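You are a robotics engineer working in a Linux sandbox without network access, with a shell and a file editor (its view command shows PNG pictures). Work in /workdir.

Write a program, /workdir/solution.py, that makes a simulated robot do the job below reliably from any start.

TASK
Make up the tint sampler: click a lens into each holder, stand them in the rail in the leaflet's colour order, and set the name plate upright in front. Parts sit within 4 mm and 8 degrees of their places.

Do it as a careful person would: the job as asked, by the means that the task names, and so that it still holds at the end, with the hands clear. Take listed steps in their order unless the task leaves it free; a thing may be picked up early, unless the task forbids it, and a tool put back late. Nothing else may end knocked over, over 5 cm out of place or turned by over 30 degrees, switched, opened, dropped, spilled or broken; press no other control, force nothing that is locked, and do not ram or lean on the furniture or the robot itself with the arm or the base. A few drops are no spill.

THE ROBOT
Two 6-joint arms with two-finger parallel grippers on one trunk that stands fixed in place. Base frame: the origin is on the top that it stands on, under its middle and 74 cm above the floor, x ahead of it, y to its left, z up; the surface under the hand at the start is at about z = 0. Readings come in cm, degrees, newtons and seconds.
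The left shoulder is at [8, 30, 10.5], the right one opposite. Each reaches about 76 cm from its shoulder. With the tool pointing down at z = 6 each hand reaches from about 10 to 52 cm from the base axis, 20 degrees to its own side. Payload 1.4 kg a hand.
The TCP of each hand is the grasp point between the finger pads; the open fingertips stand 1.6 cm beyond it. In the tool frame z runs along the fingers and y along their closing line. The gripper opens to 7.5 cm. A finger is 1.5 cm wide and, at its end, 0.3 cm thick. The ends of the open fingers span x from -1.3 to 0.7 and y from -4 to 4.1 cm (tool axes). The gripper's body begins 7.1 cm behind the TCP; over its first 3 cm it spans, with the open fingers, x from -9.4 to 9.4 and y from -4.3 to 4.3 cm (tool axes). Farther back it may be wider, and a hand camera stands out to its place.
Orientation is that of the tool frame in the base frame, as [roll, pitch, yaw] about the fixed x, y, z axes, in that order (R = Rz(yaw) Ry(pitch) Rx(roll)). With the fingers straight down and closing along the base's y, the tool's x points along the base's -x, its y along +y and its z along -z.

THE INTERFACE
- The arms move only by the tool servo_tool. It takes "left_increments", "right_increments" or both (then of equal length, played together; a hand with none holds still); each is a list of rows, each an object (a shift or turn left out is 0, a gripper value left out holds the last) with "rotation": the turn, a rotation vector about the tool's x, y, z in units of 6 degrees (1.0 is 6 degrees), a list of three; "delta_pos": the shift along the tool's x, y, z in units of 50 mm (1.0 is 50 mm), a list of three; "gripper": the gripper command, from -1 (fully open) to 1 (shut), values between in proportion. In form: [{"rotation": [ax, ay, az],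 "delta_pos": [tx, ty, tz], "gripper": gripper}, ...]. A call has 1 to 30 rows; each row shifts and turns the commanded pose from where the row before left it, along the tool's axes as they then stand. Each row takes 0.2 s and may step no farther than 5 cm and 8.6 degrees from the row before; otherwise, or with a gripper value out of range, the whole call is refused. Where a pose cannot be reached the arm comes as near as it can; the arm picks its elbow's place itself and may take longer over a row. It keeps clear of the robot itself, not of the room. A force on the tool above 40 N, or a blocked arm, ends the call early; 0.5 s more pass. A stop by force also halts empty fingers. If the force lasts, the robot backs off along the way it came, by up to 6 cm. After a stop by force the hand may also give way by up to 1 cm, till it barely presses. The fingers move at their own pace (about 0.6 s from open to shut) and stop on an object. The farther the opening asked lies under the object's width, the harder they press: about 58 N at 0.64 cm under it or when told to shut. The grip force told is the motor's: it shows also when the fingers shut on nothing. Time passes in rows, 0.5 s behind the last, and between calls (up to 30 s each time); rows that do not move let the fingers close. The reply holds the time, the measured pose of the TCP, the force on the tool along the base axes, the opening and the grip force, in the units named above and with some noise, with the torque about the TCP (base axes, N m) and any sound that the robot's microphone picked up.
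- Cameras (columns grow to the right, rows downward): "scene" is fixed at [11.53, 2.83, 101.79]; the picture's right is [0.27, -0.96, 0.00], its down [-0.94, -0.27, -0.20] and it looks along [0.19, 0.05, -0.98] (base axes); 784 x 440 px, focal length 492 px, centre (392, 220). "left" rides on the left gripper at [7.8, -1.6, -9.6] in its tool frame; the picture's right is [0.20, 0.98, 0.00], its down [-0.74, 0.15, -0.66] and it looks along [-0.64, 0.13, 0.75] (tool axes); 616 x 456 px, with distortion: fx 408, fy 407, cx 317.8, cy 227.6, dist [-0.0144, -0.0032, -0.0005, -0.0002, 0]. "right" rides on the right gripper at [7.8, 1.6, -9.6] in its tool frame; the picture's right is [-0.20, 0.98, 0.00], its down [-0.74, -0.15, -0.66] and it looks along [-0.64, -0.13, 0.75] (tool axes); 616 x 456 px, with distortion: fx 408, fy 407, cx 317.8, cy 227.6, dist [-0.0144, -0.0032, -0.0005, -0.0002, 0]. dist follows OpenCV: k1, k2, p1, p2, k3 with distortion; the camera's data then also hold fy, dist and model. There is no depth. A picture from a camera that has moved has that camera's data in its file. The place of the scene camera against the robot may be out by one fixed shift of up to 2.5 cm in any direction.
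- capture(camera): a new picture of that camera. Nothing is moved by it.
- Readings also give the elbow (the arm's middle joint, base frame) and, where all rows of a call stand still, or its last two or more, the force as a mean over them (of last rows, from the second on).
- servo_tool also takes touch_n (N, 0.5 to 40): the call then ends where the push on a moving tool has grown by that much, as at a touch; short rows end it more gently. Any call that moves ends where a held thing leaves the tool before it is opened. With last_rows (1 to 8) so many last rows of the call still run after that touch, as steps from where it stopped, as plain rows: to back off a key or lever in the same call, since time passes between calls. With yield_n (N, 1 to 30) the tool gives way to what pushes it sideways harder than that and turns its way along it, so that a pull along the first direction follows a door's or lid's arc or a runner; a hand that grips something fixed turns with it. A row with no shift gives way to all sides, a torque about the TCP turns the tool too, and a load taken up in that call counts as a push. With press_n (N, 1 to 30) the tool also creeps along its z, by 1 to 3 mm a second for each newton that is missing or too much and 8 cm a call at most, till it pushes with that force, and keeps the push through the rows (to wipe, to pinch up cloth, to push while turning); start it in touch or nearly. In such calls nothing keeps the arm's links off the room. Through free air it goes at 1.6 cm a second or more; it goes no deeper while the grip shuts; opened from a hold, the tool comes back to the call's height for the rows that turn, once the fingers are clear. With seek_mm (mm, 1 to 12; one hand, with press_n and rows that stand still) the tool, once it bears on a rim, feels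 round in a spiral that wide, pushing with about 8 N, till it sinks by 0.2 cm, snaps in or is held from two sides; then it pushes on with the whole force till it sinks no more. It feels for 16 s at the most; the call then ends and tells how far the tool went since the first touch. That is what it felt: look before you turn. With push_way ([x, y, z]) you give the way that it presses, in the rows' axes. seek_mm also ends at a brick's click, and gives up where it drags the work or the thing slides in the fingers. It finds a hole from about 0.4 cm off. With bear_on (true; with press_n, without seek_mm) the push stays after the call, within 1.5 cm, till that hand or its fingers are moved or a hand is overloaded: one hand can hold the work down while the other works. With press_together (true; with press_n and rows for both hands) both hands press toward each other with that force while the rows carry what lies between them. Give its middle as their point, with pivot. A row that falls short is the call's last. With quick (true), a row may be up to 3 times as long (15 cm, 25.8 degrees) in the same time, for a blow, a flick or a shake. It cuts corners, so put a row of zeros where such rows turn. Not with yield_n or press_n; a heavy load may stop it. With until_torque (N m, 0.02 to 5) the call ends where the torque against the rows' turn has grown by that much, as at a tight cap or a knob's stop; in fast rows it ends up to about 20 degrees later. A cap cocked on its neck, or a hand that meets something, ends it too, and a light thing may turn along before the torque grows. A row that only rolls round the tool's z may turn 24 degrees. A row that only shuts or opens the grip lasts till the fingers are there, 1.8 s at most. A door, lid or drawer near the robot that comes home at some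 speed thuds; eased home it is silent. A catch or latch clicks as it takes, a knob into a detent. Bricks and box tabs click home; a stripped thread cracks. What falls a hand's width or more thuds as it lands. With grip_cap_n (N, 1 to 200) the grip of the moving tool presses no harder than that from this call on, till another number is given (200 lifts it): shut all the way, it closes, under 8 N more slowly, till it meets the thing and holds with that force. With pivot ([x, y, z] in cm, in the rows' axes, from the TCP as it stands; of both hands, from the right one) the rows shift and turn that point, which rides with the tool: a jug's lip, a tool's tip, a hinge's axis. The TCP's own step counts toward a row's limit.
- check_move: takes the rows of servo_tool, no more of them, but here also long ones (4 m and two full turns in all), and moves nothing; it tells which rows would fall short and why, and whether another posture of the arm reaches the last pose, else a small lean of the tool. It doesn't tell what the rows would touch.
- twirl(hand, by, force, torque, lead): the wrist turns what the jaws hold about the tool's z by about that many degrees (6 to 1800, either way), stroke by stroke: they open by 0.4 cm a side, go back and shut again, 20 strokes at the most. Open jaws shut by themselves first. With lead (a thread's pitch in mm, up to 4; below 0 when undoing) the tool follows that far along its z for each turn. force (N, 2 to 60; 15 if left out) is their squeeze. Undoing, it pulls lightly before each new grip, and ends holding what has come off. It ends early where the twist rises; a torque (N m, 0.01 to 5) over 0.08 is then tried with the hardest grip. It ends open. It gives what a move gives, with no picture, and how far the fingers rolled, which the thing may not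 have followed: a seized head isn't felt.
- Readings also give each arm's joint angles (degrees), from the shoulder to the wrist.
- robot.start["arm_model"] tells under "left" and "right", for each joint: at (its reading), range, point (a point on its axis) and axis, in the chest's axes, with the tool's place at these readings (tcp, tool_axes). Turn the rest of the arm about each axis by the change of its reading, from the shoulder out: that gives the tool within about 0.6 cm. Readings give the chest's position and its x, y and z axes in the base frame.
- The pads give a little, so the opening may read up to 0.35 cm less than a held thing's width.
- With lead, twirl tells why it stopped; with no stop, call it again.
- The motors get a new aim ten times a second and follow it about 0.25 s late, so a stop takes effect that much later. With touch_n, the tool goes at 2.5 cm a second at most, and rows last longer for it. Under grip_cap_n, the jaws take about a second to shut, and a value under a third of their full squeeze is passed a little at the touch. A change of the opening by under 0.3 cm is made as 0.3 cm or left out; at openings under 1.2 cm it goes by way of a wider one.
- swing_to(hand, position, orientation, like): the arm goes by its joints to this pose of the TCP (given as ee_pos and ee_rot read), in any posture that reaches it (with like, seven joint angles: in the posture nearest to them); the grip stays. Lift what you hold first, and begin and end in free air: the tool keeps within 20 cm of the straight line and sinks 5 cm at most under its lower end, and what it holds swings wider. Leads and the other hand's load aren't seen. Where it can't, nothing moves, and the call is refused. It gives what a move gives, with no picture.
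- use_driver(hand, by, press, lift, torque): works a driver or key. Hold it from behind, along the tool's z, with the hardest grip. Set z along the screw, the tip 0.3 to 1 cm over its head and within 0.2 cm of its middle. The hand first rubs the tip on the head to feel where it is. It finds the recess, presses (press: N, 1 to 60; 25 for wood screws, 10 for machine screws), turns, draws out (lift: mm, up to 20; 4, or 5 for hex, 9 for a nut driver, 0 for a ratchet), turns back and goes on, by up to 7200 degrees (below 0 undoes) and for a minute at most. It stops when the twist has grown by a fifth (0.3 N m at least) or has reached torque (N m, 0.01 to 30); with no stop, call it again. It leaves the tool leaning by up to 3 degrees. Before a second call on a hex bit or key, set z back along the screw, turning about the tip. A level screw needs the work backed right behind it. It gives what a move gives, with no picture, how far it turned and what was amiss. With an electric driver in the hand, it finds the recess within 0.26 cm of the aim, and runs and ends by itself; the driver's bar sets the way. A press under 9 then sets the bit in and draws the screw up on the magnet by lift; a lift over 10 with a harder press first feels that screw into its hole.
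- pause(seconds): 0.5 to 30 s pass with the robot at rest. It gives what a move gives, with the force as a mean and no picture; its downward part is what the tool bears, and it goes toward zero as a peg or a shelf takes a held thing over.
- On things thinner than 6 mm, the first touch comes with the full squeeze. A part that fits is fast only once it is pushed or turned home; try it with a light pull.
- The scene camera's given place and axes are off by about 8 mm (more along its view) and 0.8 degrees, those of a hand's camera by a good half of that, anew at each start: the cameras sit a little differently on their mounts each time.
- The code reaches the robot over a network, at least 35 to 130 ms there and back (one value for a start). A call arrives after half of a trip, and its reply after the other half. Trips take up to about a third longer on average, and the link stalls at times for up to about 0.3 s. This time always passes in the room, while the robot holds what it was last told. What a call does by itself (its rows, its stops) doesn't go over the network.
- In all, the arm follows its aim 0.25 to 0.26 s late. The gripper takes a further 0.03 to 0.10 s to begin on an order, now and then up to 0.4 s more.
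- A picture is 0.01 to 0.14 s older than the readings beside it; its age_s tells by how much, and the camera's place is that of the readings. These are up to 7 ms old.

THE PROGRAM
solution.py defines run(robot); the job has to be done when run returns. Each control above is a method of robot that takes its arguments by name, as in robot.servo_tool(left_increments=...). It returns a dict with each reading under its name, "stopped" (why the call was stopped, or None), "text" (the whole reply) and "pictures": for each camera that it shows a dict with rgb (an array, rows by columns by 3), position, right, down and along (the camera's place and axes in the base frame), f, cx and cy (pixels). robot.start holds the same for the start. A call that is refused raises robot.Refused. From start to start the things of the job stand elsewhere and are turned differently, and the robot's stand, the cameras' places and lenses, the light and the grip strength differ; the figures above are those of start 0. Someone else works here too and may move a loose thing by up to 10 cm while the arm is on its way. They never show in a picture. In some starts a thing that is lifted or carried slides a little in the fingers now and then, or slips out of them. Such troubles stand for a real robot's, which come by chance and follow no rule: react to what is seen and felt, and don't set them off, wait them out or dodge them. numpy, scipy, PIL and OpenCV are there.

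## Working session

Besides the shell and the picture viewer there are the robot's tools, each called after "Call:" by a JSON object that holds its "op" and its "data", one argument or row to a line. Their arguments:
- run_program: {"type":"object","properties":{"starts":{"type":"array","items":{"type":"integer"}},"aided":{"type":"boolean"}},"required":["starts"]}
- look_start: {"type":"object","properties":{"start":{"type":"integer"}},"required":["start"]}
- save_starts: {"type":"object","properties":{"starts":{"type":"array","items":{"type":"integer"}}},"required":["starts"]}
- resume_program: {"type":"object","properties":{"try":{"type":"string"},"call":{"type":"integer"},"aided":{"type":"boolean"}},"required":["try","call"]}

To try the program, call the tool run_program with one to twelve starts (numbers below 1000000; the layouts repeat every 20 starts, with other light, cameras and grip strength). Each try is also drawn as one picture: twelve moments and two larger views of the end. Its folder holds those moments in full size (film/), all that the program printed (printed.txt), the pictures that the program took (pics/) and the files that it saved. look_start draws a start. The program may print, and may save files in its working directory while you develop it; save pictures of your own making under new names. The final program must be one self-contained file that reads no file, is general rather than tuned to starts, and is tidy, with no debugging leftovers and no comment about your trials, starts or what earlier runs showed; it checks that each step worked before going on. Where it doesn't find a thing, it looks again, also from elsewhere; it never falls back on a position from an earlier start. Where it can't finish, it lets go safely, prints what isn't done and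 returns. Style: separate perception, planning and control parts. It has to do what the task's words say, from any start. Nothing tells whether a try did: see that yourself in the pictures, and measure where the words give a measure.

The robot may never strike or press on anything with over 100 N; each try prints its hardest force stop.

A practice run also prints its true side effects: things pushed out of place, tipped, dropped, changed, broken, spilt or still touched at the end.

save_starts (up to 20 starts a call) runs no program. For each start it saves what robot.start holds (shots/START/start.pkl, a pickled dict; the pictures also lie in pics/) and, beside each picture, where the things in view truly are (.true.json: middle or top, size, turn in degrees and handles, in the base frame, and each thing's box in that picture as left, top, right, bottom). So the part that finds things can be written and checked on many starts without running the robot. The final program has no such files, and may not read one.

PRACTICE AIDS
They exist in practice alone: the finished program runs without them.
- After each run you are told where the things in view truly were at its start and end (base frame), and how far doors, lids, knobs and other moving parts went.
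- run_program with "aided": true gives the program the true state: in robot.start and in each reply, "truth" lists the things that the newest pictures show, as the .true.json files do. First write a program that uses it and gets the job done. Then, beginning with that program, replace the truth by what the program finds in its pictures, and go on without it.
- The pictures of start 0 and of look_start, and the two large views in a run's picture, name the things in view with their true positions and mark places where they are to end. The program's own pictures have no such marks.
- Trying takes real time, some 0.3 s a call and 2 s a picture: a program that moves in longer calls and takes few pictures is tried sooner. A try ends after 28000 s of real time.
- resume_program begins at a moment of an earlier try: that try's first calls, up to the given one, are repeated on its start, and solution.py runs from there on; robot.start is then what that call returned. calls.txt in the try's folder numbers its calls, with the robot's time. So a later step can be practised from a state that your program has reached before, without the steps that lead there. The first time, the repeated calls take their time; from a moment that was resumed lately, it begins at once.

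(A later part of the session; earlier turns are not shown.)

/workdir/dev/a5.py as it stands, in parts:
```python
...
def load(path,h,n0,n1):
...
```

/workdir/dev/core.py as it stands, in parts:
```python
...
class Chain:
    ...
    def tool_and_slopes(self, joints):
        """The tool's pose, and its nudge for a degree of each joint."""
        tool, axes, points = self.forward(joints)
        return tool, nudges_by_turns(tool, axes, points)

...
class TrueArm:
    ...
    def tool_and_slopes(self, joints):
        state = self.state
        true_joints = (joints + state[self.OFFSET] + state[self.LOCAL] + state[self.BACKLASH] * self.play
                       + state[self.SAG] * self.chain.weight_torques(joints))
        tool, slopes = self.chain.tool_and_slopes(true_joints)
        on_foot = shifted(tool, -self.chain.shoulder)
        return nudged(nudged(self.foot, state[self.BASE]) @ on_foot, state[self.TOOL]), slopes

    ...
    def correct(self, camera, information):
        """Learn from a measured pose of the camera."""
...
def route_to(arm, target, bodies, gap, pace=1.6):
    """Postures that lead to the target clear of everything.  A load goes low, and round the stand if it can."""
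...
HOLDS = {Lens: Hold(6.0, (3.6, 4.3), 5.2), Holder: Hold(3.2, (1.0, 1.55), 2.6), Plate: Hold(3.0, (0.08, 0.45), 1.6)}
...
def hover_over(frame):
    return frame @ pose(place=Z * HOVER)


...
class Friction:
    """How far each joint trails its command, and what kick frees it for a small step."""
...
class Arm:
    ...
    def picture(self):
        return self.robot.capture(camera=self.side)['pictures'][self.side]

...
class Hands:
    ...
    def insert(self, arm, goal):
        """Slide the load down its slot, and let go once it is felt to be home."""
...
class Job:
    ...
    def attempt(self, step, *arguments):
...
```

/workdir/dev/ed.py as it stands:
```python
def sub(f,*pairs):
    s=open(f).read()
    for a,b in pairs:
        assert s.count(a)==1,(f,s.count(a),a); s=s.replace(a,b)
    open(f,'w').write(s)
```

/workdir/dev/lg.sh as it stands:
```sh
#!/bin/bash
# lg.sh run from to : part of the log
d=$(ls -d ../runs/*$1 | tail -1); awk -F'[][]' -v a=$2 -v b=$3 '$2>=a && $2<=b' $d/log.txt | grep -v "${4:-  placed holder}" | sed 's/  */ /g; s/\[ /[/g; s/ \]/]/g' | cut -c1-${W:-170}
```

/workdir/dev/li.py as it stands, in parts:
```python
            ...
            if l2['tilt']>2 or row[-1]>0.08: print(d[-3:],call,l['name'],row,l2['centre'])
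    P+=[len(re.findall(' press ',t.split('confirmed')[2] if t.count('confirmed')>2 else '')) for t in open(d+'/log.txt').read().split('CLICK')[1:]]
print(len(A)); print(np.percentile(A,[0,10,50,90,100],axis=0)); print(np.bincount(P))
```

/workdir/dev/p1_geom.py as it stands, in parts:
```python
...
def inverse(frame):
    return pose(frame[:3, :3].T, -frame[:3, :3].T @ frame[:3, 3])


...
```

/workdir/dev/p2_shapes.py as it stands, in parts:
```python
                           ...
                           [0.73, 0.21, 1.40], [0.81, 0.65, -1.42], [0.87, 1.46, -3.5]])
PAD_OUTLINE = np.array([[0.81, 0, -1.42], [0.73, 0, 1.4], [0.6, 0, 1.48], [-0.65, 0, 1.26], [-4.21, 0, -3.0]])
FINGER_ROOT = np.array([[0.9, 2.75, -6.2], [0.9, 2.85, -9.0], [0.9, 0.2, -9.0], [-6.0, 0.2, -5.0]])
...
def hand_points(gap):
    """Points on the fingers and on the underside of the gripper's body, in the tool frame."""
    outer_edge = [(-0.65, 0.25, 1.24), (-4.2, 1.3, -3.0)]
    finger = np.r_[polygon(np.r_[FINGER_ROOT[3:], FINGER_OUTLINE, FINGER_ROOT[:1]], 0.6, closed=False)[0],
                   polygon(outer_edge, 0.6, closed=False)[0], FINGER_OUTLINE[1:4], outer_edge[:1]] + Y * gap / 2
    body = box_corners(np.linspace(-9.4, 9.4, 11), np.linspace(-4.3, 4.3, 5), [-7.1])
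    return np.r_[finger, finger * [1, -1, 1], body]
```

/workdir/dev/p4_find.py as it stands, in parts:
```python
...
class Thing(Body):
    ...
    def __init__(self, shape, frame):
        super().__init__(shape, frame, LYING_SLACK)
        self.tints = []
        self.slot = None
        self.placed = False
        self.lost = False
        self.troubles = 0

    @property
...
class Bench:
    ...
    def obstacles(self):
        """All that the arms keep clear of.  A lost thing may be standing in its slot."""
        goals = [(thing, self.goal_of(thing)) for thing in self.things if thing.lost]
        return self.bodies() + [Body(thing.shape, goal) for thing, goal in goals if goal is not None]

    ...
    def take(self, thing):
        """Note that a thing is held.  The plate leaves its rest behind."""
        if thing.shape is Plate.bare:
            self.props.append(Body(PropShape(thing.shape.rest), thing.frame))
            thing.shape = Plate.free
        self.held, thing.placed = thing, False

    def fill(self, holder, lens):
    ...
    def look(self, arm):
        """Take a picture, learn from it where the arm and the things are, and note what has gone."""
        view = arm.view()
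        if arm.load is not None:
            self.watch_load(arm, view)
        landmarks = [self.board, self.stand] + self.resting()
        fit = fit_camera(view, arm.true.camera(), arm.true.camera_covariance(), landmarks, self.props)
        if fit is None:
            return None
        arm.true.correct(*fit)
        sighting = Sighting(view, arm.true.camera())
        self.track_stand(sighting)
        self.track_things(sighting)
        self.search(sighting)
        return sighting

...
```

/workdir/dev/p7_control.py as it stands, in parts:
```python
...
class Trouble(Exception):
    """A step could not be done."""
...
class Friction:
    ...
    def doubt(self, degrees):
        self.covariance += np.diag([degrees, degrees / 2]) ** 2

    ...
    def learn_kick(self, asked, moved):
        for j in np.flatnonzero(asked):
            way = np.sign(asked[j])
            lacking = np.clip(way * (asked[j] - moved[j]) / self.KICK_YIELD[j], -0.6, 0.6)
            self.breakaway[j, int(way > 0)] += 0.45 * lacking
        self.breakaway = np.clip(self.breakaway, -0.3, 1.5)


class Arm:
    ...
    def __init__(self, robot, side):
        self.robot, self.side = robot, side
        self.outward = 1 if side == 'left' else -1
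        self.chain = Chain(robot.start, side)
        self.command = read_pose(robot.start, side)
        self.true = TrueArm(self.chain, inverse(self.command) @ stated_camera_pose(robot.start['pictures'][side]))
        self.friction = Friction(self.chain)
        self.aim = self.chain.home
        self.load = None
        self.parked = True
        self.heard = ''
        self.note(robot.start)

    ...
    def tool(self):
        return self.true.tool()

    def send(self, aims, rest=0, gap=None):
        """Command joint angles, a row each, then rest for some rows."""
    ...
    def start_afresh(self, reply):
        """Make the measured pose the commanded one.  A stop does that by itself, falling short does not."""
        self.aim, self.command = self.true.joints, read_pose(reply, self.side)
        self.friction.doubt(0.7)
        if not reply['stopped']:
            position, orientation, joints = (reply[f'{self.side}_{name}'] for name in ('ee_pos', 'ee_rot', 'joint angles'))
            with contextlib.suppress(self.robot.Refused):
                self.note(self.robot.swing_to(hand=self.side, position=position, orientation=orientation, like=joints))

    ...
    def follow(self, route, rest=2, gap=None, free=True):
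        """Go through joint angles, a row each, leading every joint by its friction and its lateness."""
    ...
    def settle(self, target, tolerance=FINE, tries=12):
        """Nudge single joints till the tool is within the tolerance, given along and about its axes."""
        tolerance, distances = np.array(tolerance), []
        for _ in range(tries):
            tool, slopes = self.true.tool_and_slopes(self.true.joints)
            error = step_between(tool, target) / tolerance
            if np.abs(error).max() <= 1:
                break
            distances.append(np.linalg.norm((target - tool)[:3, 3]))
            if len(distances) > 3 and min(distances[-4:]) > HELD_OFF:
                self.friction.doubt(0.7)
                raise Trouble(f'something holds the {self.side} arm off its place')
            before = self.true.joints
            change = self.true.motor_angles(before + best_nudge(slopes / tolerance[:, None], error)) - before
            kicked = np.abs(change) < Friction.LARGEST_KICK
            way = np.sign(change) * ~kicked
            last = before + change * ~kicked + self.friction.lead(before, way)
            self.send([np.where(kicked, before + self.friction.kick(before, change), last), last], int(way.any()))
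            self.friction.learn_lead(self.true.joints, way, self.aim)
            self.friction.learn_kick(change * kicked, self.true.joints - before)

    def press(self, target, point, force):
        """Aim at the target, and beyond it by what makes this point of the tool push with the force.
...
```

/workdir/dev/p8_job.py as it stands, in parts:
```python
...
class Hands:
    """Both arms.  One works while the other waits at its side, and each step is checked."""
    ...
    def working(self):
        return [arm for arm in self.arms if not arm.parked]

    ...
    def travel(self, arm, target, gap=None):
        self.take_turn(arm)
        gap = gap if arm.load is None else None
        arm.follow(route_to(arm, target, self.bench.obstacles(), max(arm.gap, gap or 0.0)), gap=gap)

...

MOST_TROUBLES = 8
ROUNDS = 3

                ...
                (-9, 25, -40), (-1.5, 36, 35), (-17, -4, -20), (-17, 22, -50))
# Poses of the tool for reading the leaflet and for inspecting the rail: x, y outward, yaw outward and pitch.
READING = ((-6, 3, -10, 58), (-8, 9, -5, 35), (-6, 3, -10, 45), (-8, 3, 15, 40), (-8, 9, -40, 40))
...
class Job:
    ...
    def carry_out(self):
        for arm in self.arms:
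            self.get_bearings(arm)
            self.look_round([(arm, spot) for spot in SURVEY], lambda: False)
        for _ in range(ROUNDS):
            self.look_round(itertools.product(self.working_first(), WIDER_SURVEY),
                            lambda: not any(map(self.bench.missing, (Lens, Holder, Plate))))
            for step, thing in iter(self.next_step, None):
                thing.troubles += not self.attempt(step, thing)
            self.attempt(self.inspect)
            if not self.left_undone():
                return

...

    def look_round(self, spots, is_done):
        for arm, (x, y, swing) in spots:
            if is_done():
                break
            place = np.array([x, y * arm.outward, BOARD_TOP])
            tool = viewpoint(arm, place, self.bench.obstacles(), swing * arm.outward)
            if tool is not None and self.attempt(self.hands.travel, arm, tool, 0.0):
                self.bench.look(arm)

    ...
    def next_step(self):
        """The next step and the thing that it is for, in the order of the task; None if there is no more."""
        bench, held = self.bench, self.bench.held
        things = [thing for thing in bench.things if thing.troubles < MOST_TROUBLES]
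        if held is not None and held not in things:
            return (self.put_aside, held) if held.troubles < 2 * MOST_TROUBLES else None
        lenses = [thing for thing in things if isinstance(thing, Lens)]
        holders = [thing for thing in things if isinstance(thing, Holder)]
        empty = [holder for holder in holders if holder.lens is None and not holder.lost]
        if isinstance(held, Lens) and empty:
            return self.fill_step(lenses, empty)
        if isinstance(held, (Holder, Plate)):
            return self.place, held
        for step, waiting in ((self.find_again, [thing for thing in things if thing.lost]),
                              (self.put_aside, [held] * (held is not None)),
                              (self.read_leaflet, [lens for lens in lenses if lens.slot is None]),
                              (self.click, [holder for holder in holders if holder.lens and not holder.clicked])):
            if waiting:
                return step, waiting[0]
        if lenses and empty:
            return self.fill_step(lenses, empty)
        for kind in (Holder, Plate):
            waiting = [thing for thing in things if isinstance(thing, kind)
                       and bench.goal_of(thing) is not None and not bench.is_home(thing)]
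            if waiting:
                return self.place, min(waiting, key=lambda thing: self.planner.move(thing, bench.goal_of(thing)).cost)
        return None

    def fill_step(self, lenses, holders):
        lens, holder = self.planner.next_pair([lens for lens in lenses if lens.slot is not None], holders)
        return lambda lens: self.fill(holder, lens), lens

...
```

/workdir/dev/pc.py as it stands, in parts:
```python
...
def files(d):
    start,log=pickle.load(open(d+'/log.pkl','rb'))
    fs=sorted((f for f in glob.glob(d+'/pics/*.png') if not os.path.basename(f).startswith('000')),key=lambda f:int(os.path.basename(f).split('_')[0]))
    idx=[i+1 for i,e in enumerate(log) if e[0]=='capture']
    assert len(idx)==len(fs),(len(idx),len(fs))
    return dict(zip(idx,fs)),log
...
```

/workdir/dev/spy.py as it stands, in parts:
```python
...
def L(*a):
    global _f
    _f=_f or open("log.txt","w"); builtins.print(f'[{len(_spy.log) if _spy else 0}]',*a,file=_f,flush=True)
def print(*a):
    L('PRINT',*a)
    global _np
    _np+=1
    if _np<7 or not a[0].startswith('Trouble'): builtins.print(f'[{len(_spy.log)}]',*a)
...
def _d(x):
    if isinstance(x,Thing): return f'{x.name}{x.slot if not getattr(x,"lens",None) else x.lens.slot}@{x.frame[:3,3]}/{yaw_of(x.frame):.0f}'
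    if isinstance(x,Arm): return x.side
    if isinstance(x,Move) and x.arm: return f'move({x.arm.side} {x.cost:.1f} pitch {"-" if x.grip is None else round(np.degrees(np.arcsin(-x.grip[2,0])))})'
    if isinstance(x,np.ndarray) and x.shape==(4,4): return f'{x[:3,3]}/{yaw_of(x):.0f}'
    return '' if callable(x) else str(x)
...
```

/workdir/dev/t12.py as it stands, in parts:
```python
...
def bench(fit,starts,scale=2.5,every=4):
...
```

```bash
cd /workdir/dev && export OMP_NUM_THREADS=1 OPENBLAS_NUM_THREADS=1 && ls ../bak024 && cat > t16.py <<'EOF'
import sys,glob,pickle,numpy as np,pc
sys.path.insert(0,'../bak024'); import core
np.set_printoptions(precision=2,suppress=True,linewidth=200)
ll=core.Friction.learn_lead
def ll2(s,*a):
    ll(s,*a); s.__dict__.setdefault('hist',[]).append(np.c_[s.values,s.breakaway])
core.Friction.learn_lead=ll2; core.print=lambda *a:0
for n in sys.argv[1:]:
    d=glob.glob('../runs/024_start'+n)[-1]; F,log=pc.files(d); start,_=pickle.load(open(d+'/log.pkl','rb'))
    class Fake:
        class Refused(Exception): pass
        def __init__(s): s.start=start; s.n=0
        def capture(s,camera):
            s.n+=1; return {'pictures':{camera:pc.picture(F,log,s.n)}}
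        def servo_tool(s,**k):
            s.n+=1; return log[s.n-1][2]
    job=core.Job(Fake()); job.attempt(job.carry_out)
    for a in job.arms:
        H=np.array(a.friction.hist); print(n,a.side,'offset',H[:,:,0].min(0),H[:,:,0].max(0),'width',H[:,:,1].min(0),H[:,:,1].max(0),'\n     break',H[:,:,2:].min((0,2)),H[:,:,2:].max((0,2)),flush=True)
EOF
(timeout 560 python3 t16.py 212 216 219 > o1.txt & timeout 560 python3 t16.py 217 214 > o2.txt; wait; cat o1.txt o2.txt)
```

```text
core.py
p1_geom.py
p2_shapes.py
p35_model.py
p3_view.py
p4_find.py
p5_leaflet.py
p65_moves.py
p6_plan.py
p7_control.py
p8_job.py
pc.py
probe.py
212 right offset [-0.22 -0.49 -0.91 -0.24 -0.01 -0.24] [ 0.15  0.2  -0.02  0.54  0.39  0.12] width [ 0.31  0.32 -0.    0.29  0.52  0.29] [0.48 0.74 0.35 0.7  0.73 0.5 ] 
     break [ 0.2  -0.09 -0.05  0.   -0.3  -0.24] [0.65 1.27 1.03 1.42 0.82 0.77]
212 left offset [-0.16 -0.4  -0.44 -0.24 -0.08 -0.15] [0.11 0.07 0.08 0.2  0.2  0.21] width [0.22 0.48 0.06 0.36 0.63 0.5 ] [0.46 0.7  0.37 0.77 0.88 0.69] 
     break [ 0.2   0.33 -0.3  -0.3  -0.06 -0.07] [0.74 0.96 1.5  1.44 0.78 0.85]
216 right offset [-0.17 -0.38 -1.89 -0.05  0.   -0.17] [ 0.21  0.23 -0.11  1.01  0.32  0.34] width [0.11 0.36 0.06 0.22 0.61 0.49] [0.41 0.68 0.43 0.59 0.84 0.66] 
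     break [ 0.15  0.01 -0.02 -0.23 -0.3   0.21] [0.2  0.91 0.96 1.14 0.61 0.71]
216 left offset [-0.2  -0.5  -0.37 -0.31 -0.06 -0.28] [0.15 0.03 0.29 0.26 0.17 0.09] width [0.23 0.29 0.09 0.37 0.65 0.41] [0.41 0.51 0.38 0.61 0.78 0.69] 
     break [ 0.2   0.07  0.4   0.15 -0.14 -0.02] [0.2  0.86 1.34 0.99 0.73 0.72]
219 right offset [-0.45 -0.57 -0.39 -4.87 -0.46 -0.36] [0.13 1.41 1.61 0.33 0.28 0.15] width [ 0.18  0.   -0.17  0.29  0.64  0.29] [0.52 0.9  0.8  2.59 1.03 0.6 ] 
     break [-0.05 -0.3   0.12 -0.05 -0.02 -0.22] [1.27 1.5  1.5  1.5  1.5  1.5 ]
219 left offset [-0.34 -0.54 -0.34 -0.51 -0.1  -0.26] [0.13 0.16 0.52 0.13 0.31 0.11] width [ 0.24  0.25 -0.04  0.29  0.65  0.46] [0.45 0.66 0.35 0.67 0.89 0.69] 
     break [ 0.2  -0.02  0.04 -0.05 -0.21  0.17] [0.2  1.06 0.79 0.91 0.93 0.68]
217 right offset [-0.16 -0.65 -0.77 -0.09 -0.59 -0.27] [ 0.33  0.22 -0.04  0.79  0.25  0.45] width [ 0.34  0.29 -0.12  0.18  0.65  0.44] [0.5  0.59 0.31 0.58 1.01 0.88] 
     break [ 0.2  -0.23  0.4   0.08 -0.14 -0.11] [0.47 0.89 1.13 1.47 0.99 0.64]
217 left offset [-0.27 -0.34 -0.27 -0.4  -0.24 -0.28] [0.14 0.08 0.17 0.06 0.18 0.2 ] width [0.29 0.37 0.07 0.17 0.59 0.53] [0.43 0.59 0.38 0.57 0.73 0.71] 
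     break [ 0.2  -0.16  0.4   0.2  -0.13  0.15] [0.2  0.61 1.   1.5  0.74 0.66]
214 right offset [-0.13 -0.57 -0.43 -0.21 -0.03 -0.14] [0.1  0.03 0.22 0.33 0.3  0.09] width [0.28 0.22 0.06 0.3  0.61 0.52] [0.42 0.63 0.33 0.69 0.92 0.65] 
     break [ 0.2  -0.1  -0.1  -0.22 -0.08  0.01] [0.2  1.08 0.86 1.24 0.75 0.6 ]
214 left offset [ 0.01 -0.3  -0.57 -0.6   0.   -0.11] [0.41 0.2  0.36 0.19 0.42 0.3 ] width [ 0.18  0.31 -0.02  0.25  0.62  0.37] [0.4  0.54 0.41 0.63 0.71 0.53] 
     break [ 0.2   0.06  0.08 -0.3   0.01  0.13] [0.46 0.9  1.37 0.91 0.62 0.73]
```

```bash
cd /workdir/dev && for f in ../runs/0{1,2}*/log.txt; do grep -H -B6 "has slipped out\|has slid in" $f | grep "INSERT\|LAY_IN\|SET_DOWN\|slipped\|slid in" | sed 's/  */ /g; s#../runs/##; s#/log.txt##' | cut -c1-110; done | tail -70
```

```text
017_start202-[587] INSERT right [-3.97 0.02 2.5 ]/90
017_start202:[589] PRINT Trouble: the name plate has slid in the fingers.
017_start202-[591] INSERT right [-4. -0.09 2.5 ]/90
017_start202:[593] PRINT Trouble: the name plate has slid in the fingers.
017_start204-[491] INSERT right [-3.87 -0.02 2.5 ]/90
017_start204:[493] PRINT Trouble: the name plate has slid in the fingers.
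017_start210:[578] PRINT Trouble: the name plate has slid in the fingers.
017_start211-[271] INSERT left [ 5.22 17.39 9.09]/0
017_start211:[273] PRINT Trouble: the holder has slid in the fingers.
020_start200-[58] INSERT right [-3.85 -0.01 2.5 ]/90
020_start200:[60] PRINT Trouble: the name plate has slid in the fingers.
024_start213-[366] INSERT left [5.1 5.8 9.09]/-0
024_start213:[368] PRINT Trouble: the holder has slid in the fingers.
024_start215-[459] INSERT right [ 5.31 11.56 9.09]/-0
024_start215:[462] PRINT Trouble: the holder has slid in the fingers.
024_start219-[358] INSERT left [ 5.4 17.35 9.09]/-0
024_start219:[360] PRINT Trouble: the holder has slid in the fingers.
```

```bash
cd /workdir/dev && grep -h "Trouble" ../runs/0{1,2}*/log.txt | sed 's/^\[[0-9]*\] PRINT //; s/\[.*//' | sort | uniq -c | sort -rn | head -40; for r in 024_start213 024_start217; do grep -n "Trouble" ../runs/$r/log.txt; done
```

```text
     51 Trouble: the right arm stopped: it fell short.
     30 Trouble: the right camera does not show what was expected.
     29 Trouble: the holder does not go into its slot.
     17 Trouble: the name plate does not go into its slot.
     16 Trouble: the lens has not clicked.
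     16 Trouble: the holder is not where it was.
     11 Trouble: the left arm has no clear way to 
      9 Trouble: there is no free place for the lens.
      9 Trouble: the right arm does not come to rest in its place.
      9 Trouble: the name plate is not where it was.
      9 Trouble: something holds the right arm off its place.
      8 Trouble: the right arm has no clear way to 
      8 Trouble: the lens is not to be found.
      7 Trouble: no arm can bring the lens to its place.
      5 Trouble: the name plate has slid in the fingers.
      4 Trouble: the holder has slid in the fingers.
      3 Trouble: the left camera does not show what was expected.
      3 Trouble: the left arm does not come to rest in its place.
      2 Trouble: the name plate is not seen to be home.
      2 Trouble: the holder is not seen to be home.
      1 Trouble: the right arm stopped: stopped in row 8 (right hand): the held thing left the tool; the commanded pose is now the measured one.
      1 Trouble: the right arm stopped: stopped in row 6 (right hand): the held thing left the tool; the commanded pose is now the measured one.
      1 Trouble: the name plate has been moved.
      1 Trouble: the lens is not in its holder.
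      1 Trouble: the left arm stopped: stopped in row 8 (left hand): the held thing left the tool; the commanded pose is now the measured one.
      1 Trouble: the left arm stopped: stopped in row 6 (left hand): the held thing left the tool; the commanded pose is now the measured one.
      1 Trouble: the left arm stopped: stopped in row 4 (left hand): the arm was blocked; the commanded pose is now the measured one.
      1 Trouble: the left arm stopped: stopped in row 3 (left hand): the force on the tool passed its limit at 45 N (the readings are from after the stop); the commanded pose is now the measured one.
      1 Trouble: the left arm stopped: stopped in row 3 (left hand): the force on the tool passed its limit at 42 N (the readings are from after the stop); the commanded pose is now the measured one.
239:[321] PRINT Trouble: the right arm stopped: stopped in row 8 (right hand): the held thing left the tool; the commanded pose is now the measured one.
281:[368] PRINT Trouble: the holder has slid in the fingers.
402:[481] PRINT Trouble: the left arm stopped: stopped in row 8 (left hand): the held thing left the tool; the commanded pose is now the measured one.
```

```bash
cd /workdir/dev && grep -l "left the tool" ../runs/*/log.txt; for f in $(grep -l "left the tool" ../runs/*/log.txt); do grep -B4 -A9 "REPLY.*left the tool" $f | sed 's/  */ /g' | cut -c1-130 | grep -v "placed\|PRINT\|RECOVER"; echo; done; ./lg.sh 024_start213 364 372
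```

```text
../runs/017_start201/log.txt
../runs/017_start209/log.txt
../runs/024_start213/log.txt
../runs/024_start217/log.txt
[333] settled 0.1 from [ 0.17 -0.07 0.06] in 5 to 0.9
[334] look left [ 0.02 0.03 0.02 -0.09 0.05 -0.02] stand [0.04 0. ] -0.15 1.0 12
[334] confirmed holder2@[-11.92 25.22 0.9 ]/3 0.96 83 [0.05 0.5 0.28]
[337] INSERT left [5.2 5.79 9.09]/-0
[338] REPLY stopped in row 6 (left hand): the held thing left the tool; the commanded pose is now the measured one None
[340] FIND_AGAIN holder2@[-7.65 19.12 6.73]/1
[342] slot search holder2@[-7.65 19.12 6.73]/1 True [-10.77 13.3 7.43 6.61 27.01 -0.18] 0.96 83
[342] look left [ 0.01 -0.03 -0.04 0.05 -0.06 0.12] stand [0.07 0.02] -0.04 0.96 362 LOST holder2@[-7.65 19.12 6.73]/1
[344] slot search holder2@[-7.65 19.12 6.73]/1 True [-10.78 13.3 7.45 6.61 27.01 -0.17] 0.96 83
[344] recognise holderNone@[-9.8 23.06 0.9 ]/2 0.97 [array([0.07, 0.53, 0.32], dtype=float32)] True
[344] look left [ 0.04 -0.03 -0. 0.12 0.12 0.01] stand [0.08 0.02] -0.05 0.97 175

[744] FIND_AGAIN name plateNone@[-4.01 -0.11 3.08]/90
[745] REPLY stopped in row 6 (right hand): the held thing left the tool; the commanded pose is now the measured one None
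[749] slot search name plateNone@[-4.01 -0.11 3.08]/90 True [-0.08 0.07 0.58 -0.31 0.14 -0.46] 0.76 92
[749] look right [ 0.01 0.01 0.05 -0. 0.1 0.05] stand [ 0.05 -0.03] -0.04 0.85 438 LOST name plateNone@[-4.01 -0.11 3.08]/90
[751] slot search name plateNone@[-4.09 0.08 2.48]/89 False [ 0.1 0.06 -0.02 3.11 -1.46 -0.69] 0.89 115

[316] settled 0.1 from [0.18 0.08 0.14] in 1 to 0.9
[317] look right [ 0. 0.01 0.02 -0.02 0.03 -0.02] stand [-0.12 0.01] 0.1 1.0 10
[317] confirmed holder3@[-12.22 -25.29 0.9 ]/-2 0.86 81 [0.42 0.7 0.12]
[320] INSERT right [5.02 0.02 9.09]/0
[321] REPLY stopped in row 8 (right hand): the held thing left the tool; the commanded pose is now the measured one None
[323] FIND_AGAIN holder3@[ -8.07 -16.56 6.71]/-1
[325] slot search holder3@[ -8.07 -16.56 6.71]/-1 True [-10.97 -16.55 7.6 -8.92 27.55 1.43] 0.86 81
[325] look right [-0.02 -0.01 -0.02 0.06 -0.08 -0.07] stand [-0.11 0. ] 0.1 0.95 366 LOST holder3@[ -8.07 -16.56 6.71]/-1
[327] slot search holder3@[ -8.07 -16.56 6.71]/-1 True [-10.97 -16.55 7.61 -8.92 27.55 1.43] 0.86 81
[327] recognise holderNone@[ -9.85 -20.64 0.9 ]/-2 0.94 [array([0.25, 0.37, 0.1 ], dtype=float32)] True
[327] look right [ 0.06 -0. 0.01 -0.01 0.18 -0.03] stand [-0.1 0. ] 0.1 0.96 159

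[474] confirmed holder4@[-15.02 24.95 0.9 ]/-148 1.0 90 [0.98 0.62 0.19]
[477] settled 0.1 from [0.05 0.03 0.08] in 1 to 0.8
[478] look left [ 0. 0.01 0.01 -0.04 0. 0.02] stand [ 0.14 -0. ] 0.13 0.94 16
[478] confirmed holder4@[-15. 24.95 0.9 ]/-148 0.98 97 [0.95 0.6 0.18]
[481] REPLY stopped in row 8 (left hand): the held thing left the tool; the commanded pose is now the measured one None
[483] FIND_AGAIN holder4@[-14.91 24.97 4.03]/-148
[485] slot search holder4@[-14.91 24.97 4.03]/-148 True [ -17.82 30.81 10.66 -56.95 16.4 -138.64] 0.98 97
[485] look left [ 0. -0.02 -0. 0.1 -0. -0.08] stand [ 0.13 -0.02] 0.11 0.84 151 LOST holder4@[-14.91 24.97 4.03]/-148
[487] slot search holder4@[-14.91 24.97 4.03]/-148 True [ -17.8 30.76 10.64 -56.96 16.39 -138.65] 0.98 97

[366] INSERT left [5.1 5.8 9.09]/-0
[368] look left [0.04 -0.16 -0.06 0.31 0.01 0.06] load [-0.05 -0. -0.46 0.42 4.93 -0.42] 0.96 1.29 stand [-0.02 0.04] 0.06 0.9 134
[368] PRINT Trouble: the holder has slid in the fingers.
[368] RECOVER
[370] PICK_UP holder2@[-12.2 25.24 0.9]/3 move(left 0.0 pitch -)
[370] INSERT left [5.11 5.85 9.09]/0
[372] look left [-0.01 0.08 0.07 -0.14 0.04 -0.] load [-0. 0. -0. 0.02 0.02 0.03] 0.94 1.29 stand [-0.08 -0.02] 0.09 0.89 123
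```

```bash
cd /workdir/dev && python3 - <<'EOF'
import pickle
start,log=pickle.load(open('../runs/024_start229/log.pkl','rb'))
for c in (444,563):
    for t in log[c-1][2].get('truth',[]):
        if 'holder' in t['name'] or 'plate' in t['name']: print(c,t)
EOF
cat mk.sh only_plate.py; cat p1_geom.py | sed -n 1,89p
```

```text
444 {'name': 'black lens holder', 'centre': [41.5, -7.2, 7.4], 'size': [5.3, 10.6, 0.8], 'yaw': -90.0, 'tilt': 44, 'foot_top_z': [3.5, 11.4]}
444 {'name': 'black lens holder', 'centre': [41.5, 4.4, 7.4], 'size': [5.3, 10.6, 0.8], 'yaw': -90.0, 'tilt': 44, 'foot_top_z': [3.5, 11.4]}
444 {'name': 'black lens holder', 'centre': [41.5, -18.8, 7.4], 'size': [5.3, 10.6, 0.8], 'yaw': -90.0, 'tilt': 44, 'foot_top_z': [3.5, 11.4]}
444 {'name': 'black lens holder', 'centre': [23.8, -20.4, 1.3], 'size': [5.3, 10.6, 0.8], 'yaw': 82.0, 'tilt': 0, 'foot_top_z': [0.9, 1.7]}
444 {'name': 'black lens holder', 'centre': [23.7, -30.0, 1.3], 'size': [5.3, 10.6, 0.8], 'yaw': -86.0, 'tilt': 0, 'foot_top_z': [0.9, 1.7]}
444 {'name': 'black lens holder', 'centre': [23.7, -38.1, 1.3], 'size': [5.3, 10.6, 0.8], 'yaw': -92.0, 'tilt': 0, 'foot_top_z': [0.9, 1.7]}
444 {'name': 'cream name plate', 'centre': [23.5, -47.5, 2.6], 'size': [12.0, 0.3, 3.4], 'yaw': 0.0, 'tilt': 0, 'foot_top_z': [0.9, 4.3]}
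563 {'name': 'black lens holder', 'centre': [41.5, -7.3, 7.4], 'size': [5.3, 10.6, 0.8], 'yaw': -90.0, 'tilt': 44, 'foot_top_z': [3.5, 11.4]}
563 {'name': 'black lens holder', 'centre': [41.5, 4.4, 7.4], 'size': [5.3, 10.6, 0.8], 'yaw': -90.0, 'tilt': 44, 'foot_top_z': [3.5, 11.4]}
563 {'name': 'black lens holder', 'centre': [41.5, -30.4, 7.4], 'size': [5.3, 10.6, 0.8], 'yaw': -90.0, 'tilt': 44, 'foot_top_z': [3.5, 11.4]}
563 {'name': 'black lens holder', 'centre': [41.5, -18.9, 7.4], 'size': [5.3, 10.6, 0.8], 'yaw': -90.0, 'tilt': 44, 'foot_top_z': [3.5, 11.4]}
563 {'name': 'black lens holder', 'centre': [23.8, -20.4, 1.3], 'size': [5.3, 10.6, 0.8], 'yaw': 82.0, 'tilt': 0, 'foot_top_z': [0.9, 1.7]}
563 {'name': 'black lens holder', 'centre': [23.6, -30.0, 1.3], 'size': [5.3, 10.6, 0.8], 'yaw': -86.0, 'tilt': 0, 'foot_top_z': [0.9, 1.7]}
563 {'name': 'black lens holder', 'centre': [39.6, -24.5, 8.5], 'size': [5.3, 10.6, 0.8], 'yaw': -89.0, 'tilt': 44, 'foot_top_z': [4.5, 12.5]}
563 {'name': 'cream name plate', 'centre': [23.4, -47.5, 2.6], 'size': [12.0, 0.3, 3.4], 'yaw': 0.0, 'tilt': 0, 'foot_top_z': [0.9, 4.3]}
#!/bin/bash
# builds core.py from the parts; with arguments also ../solution.py = core + those files
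cd /workdir/dev; cat p1_geom.py p2_shapes.py p3_view.py p35_model.py p4_find.py $(ls p5_*.py 2>/dev/null) p6_plan.py p65_moves.py p7_control.py $(ls p8_*.py 2>/dev/null) > core.py
if [ -n "$1" ]; then cat core.py "$@" > ../solution.py; fi

_ns=Job.next_step
def _ns2(s):
    for t in s.bench.things:
        if not isinstance(t,Plate): t.troubles=99
    return _ns(s)
Job.next_step=_ns2; ROUNDS=1
"""Make up the tint sampler: lenses into holders, holders into the rail, name plate in front.

Lengths are in cm and angles in degrees unless a name says otherwise.  A pose is a 4x4 matrix.
The file has four parts: shapes of the things, perception, planning and control, and the job itself.
"""
import contextlib
import itertools
from collections import namedtuple

import cv2
import numpy as np
from scipy import ndimage
from scipy.optimize import least_squares, linear_sum_assignment
from scipy.spatial import ConvexHull
from scipy.spatial.transform import Rotation


# ======================================================================================
# Geometry
# ======================================================================================

X, Y, Z = np.eye(3)


def pose(rotation=None, place=(0.0, 0.0, 0.0)):
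    result = np.eye(4)
    if rotation is not None:
        result[:3, :3] = rotation
    result[:3, 3] = place
    return result


def turn(vector):
    """Rotation matrix of a rotation vector in degrees."""
    return cv2.Rodrigues(np.radians(np.asarray(vector, float)))[0]


def turn_of(rotation):
    return np.degrees(Rotation.from_matrix(rotation).as_rotvec())


def inverse(frame):
    return pose(frame[:3, :3].T, -frame[:3, :3].T @ frame[:3, 3])


def carry(frame, points):
    return np.asarray(points, float) @ frame[:3, :3].T + frame[:3, 3]


def shifted(frame, shift):
    return pose(frame[:3, :3], frame[:3, 3] + shift)


def nudged(frame, step):
    """The frame shifted by step[:3] and turned about its origin by step[3:], both in its own axes."""
    return frame @ pose(turn(step[3:]), step[:3])


def step_between(first, second):
    """The step that nudges the first frame into the second."""
    between = inverse(first) @ second
    return np.r_[between[:3, 3], turn_of(between[:3, :3])]


def flat_pose(x, y, z, yaw=0.0):
    return pose(turn(Z * yaw), (x, y, z))


def yaw_of(frame):
    return float(np.degrees(np.arctan2(frame[1, 0], frame[0, 0])))


def wrapped(angle, period=360.0):
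    return (angle + period / 2) % period - period / 2


def unit(vectors):
    vectors = np.asarray(vectors, float)
    return vectors / np.maximum(np.linalg.norm(vectors, axis=-1, keepdims=True), 1e-9)


def sample_line(start, end, spacing, margin=0.0):
    """Evenly spread points on a line and the line's direction at each."""
    start, end = np.asarray(start, float), np.asarray(end, float)
    length = np.linalg.norm(end - start)
    count = max(1, int(round((length - 2 * margin) / spacing)))
    along = margin + (np.arange(count) + 0.5) / count * (length - 2 * margin)
    way = (end - start) / length
    return start + along[:, None] * way, np.tile(way, (count, 1))
```

```bash
cd /workdir/dev && python3 - <<'EOF'
from ed import sub
sub('p1_geom.py',("import contextlib\n","import contextlib\nimport copy\n"))
sub('p2_shapes.py',("[0.6, 0, 1.48], [-0.65, 0, 1.26], [-4.21, 0, -3.0]])","[0.6, 0, 1.48], [-0.58, 0, 1.48], [-4.21, 0, -3.0]])"),
 ("FINGER_OUTLINE[1:4], outer_edge[:1]] + Y * gap / 2","FINGER_OUTLINE[1:4], PAD_OUTLINE[3:4], outer_edge[:1]] + Y * gap / 2"))
sub('p7_control.py',('''        """Nudge single joints till the tool is within the tolerance, given along and about its axes."""
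        tolerance, distances = np.array(tolerance), []
''','''        """Nudge single joints till the tool is within the tolerance, given along and about its axes.

        If it does not get there it may be touching something, so what was learned about friction is dropped.
        """
        tolerance, distances, friction = np.array(tolerance), [], copy.deepcopy(self.friction)
'''),("""            if np.abs(error).max() <= 1:
                break
""","""            if np.abs(error).max() <= 1:
                return
"""),("""                self.friction.doubt(0.7)
                raise Trouble(f'something holds""","""                self.friction = friction
                self.friction.doubt(0.7)
                raise Trouble(f'something holds"""),
("""            self.friction.learn_kick(change * kicked, self.true.joints - before)
""","""            self.friction.learn_kick(change * kicked, self.true.joints - before)
        self.friction = friction
"""),
("""        self.parked = True
""","""        self.parked = True
        self.astray = False
"""))
sub('p4_find.py',("""        if fit is None:
            return None
        arm.true.correct(*fit)""","""        arm.astray = fit is None
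        if arm.astray:
            return None
        arm.true.correct(*fit)"""),
("""        self.troubles = 0
""","""        self.troubles = self.troubles_when_taken = 0
"""),
("""        self.held, thing.placed = thing, False
""","""        self.held, thing.placed, thing.troubles_when_taken = thing, False, thing.troubles
"""))
sub('p8_job.py',("""MOST_TROUBLES = 8
""","""MOST_TROUBLES = 12
MOST_TROUBLES_IN_ONE_GRIP = 3
"""),
("""                thing.troubles += not self.attempt(step, thing)
""","""                if not self.attempt(step, thing):
                    thing.troubles += 1
                    self.regain_bearings()
"""),
("""    def look_round(self, spots, is_done):""","""    def regain_bearings(self):
        \"\"\"After a picture that did not fit, look at the stand from other places.\"\"\"
        self.look_round(itertools.product(self.hands.working(), AT_STAND),
                        lambda: not any(arm.astray for arm in self.hands.working()))

    def look_round(self, spots, is_done):"""),
("""# Poses of the tool for reading""","""AT_STAND = ((-6, 12, 0), (-8, 17, 25), (-8, 6, -25))
# Poses of the tool for reading"""),
("""        if isinstance(held, Lens) and empty:
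            return self.fill_step(lenses, empty)
""","""        if isinstance(held, (Lens, Holder)) and held.troubles == held.troubles_when_taken + MOST_TROUBLES_IN_ONE_GRIP:
            return self.put_aside, held
        if isinstance(held, Lens) and empty:
            return self.fill_step(lenses, empty)
"""))
EOF
cat > drop.py <<'EOF'


# practice only: let things fall on the way, to try the recovery
_DROP={'holder':(0.6,6,20),'lens':(0.25,3,16)}
_rng=None; _dropped=set()
def _carry_over(s,arm,goal):
    global _rng
    _rng=_rng or np.random.default_rng(int(abs(_spy.start['left_ee_pos'][2])*1000))
    t=s.bench.held; route=route_to(arm,hover_over(goal)@inverse(arm.load.frame),s.bench.obstacles(),arm.gap)
    if t.name in _DROP and id(t) not in _dropped:
        _dropped.add(id(t)); p,a,b=_DROP[t.name]
        if _rng.random()<p:
            P=np.array([arm.tool()[:3,3]]+[arm.true.tool_and_slopes(j)[0][:3,3] for j in route]); D=3+np.cumsum(np.linalg.norm(np.diff(P,axis=0),axis=1))
            k=int(min(len(route),np.searchsorted(D,_rng.uniform(a,b))+1))
            arm.follow(route[:k]); L('DROP',_d(t),'at',_d(arm.tool()@arm.load.frame),'path',round(D[k-1]))
            arm.send([],3,HOLDS[type(t)].open_gap); arm.send([],3,0.0)
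            raise Trouble('dropped on purpose')
    s.travel(arm,hover_over(goal)@inverse(arm.load.frame))
Hands.carry_over=_carry_over
EOF
./mk.sh spy.py drop.py && cd .. && python3 -c "import solution"
```

```text
(no output)
```

```bash
cd /workdir/dev && python3 - <<'EOF'
from ed import sub
sub('p8_job.py',("""held.troubles == held.troubles_when_taken + MOST_TROUBLES_IN_ONE_GRIP:""","""(held.troubles - held.troubles_when_taken + 1) % TRIES_A_GRIP == 0:"""),
("MOST_TROUBLES_IN_ONE_GRIP = 3\n","TRIES_A_GRIP = 4  # the last of them is to lay the thing down, to be taken anew\n"))
EOF
./mk.sh spy.py drop.py && cd .. && python3 -c "import solution" && mkdir -p bak025 && cp dev/core.py dev/p*.py bak025/
```

```text
(no output)
```

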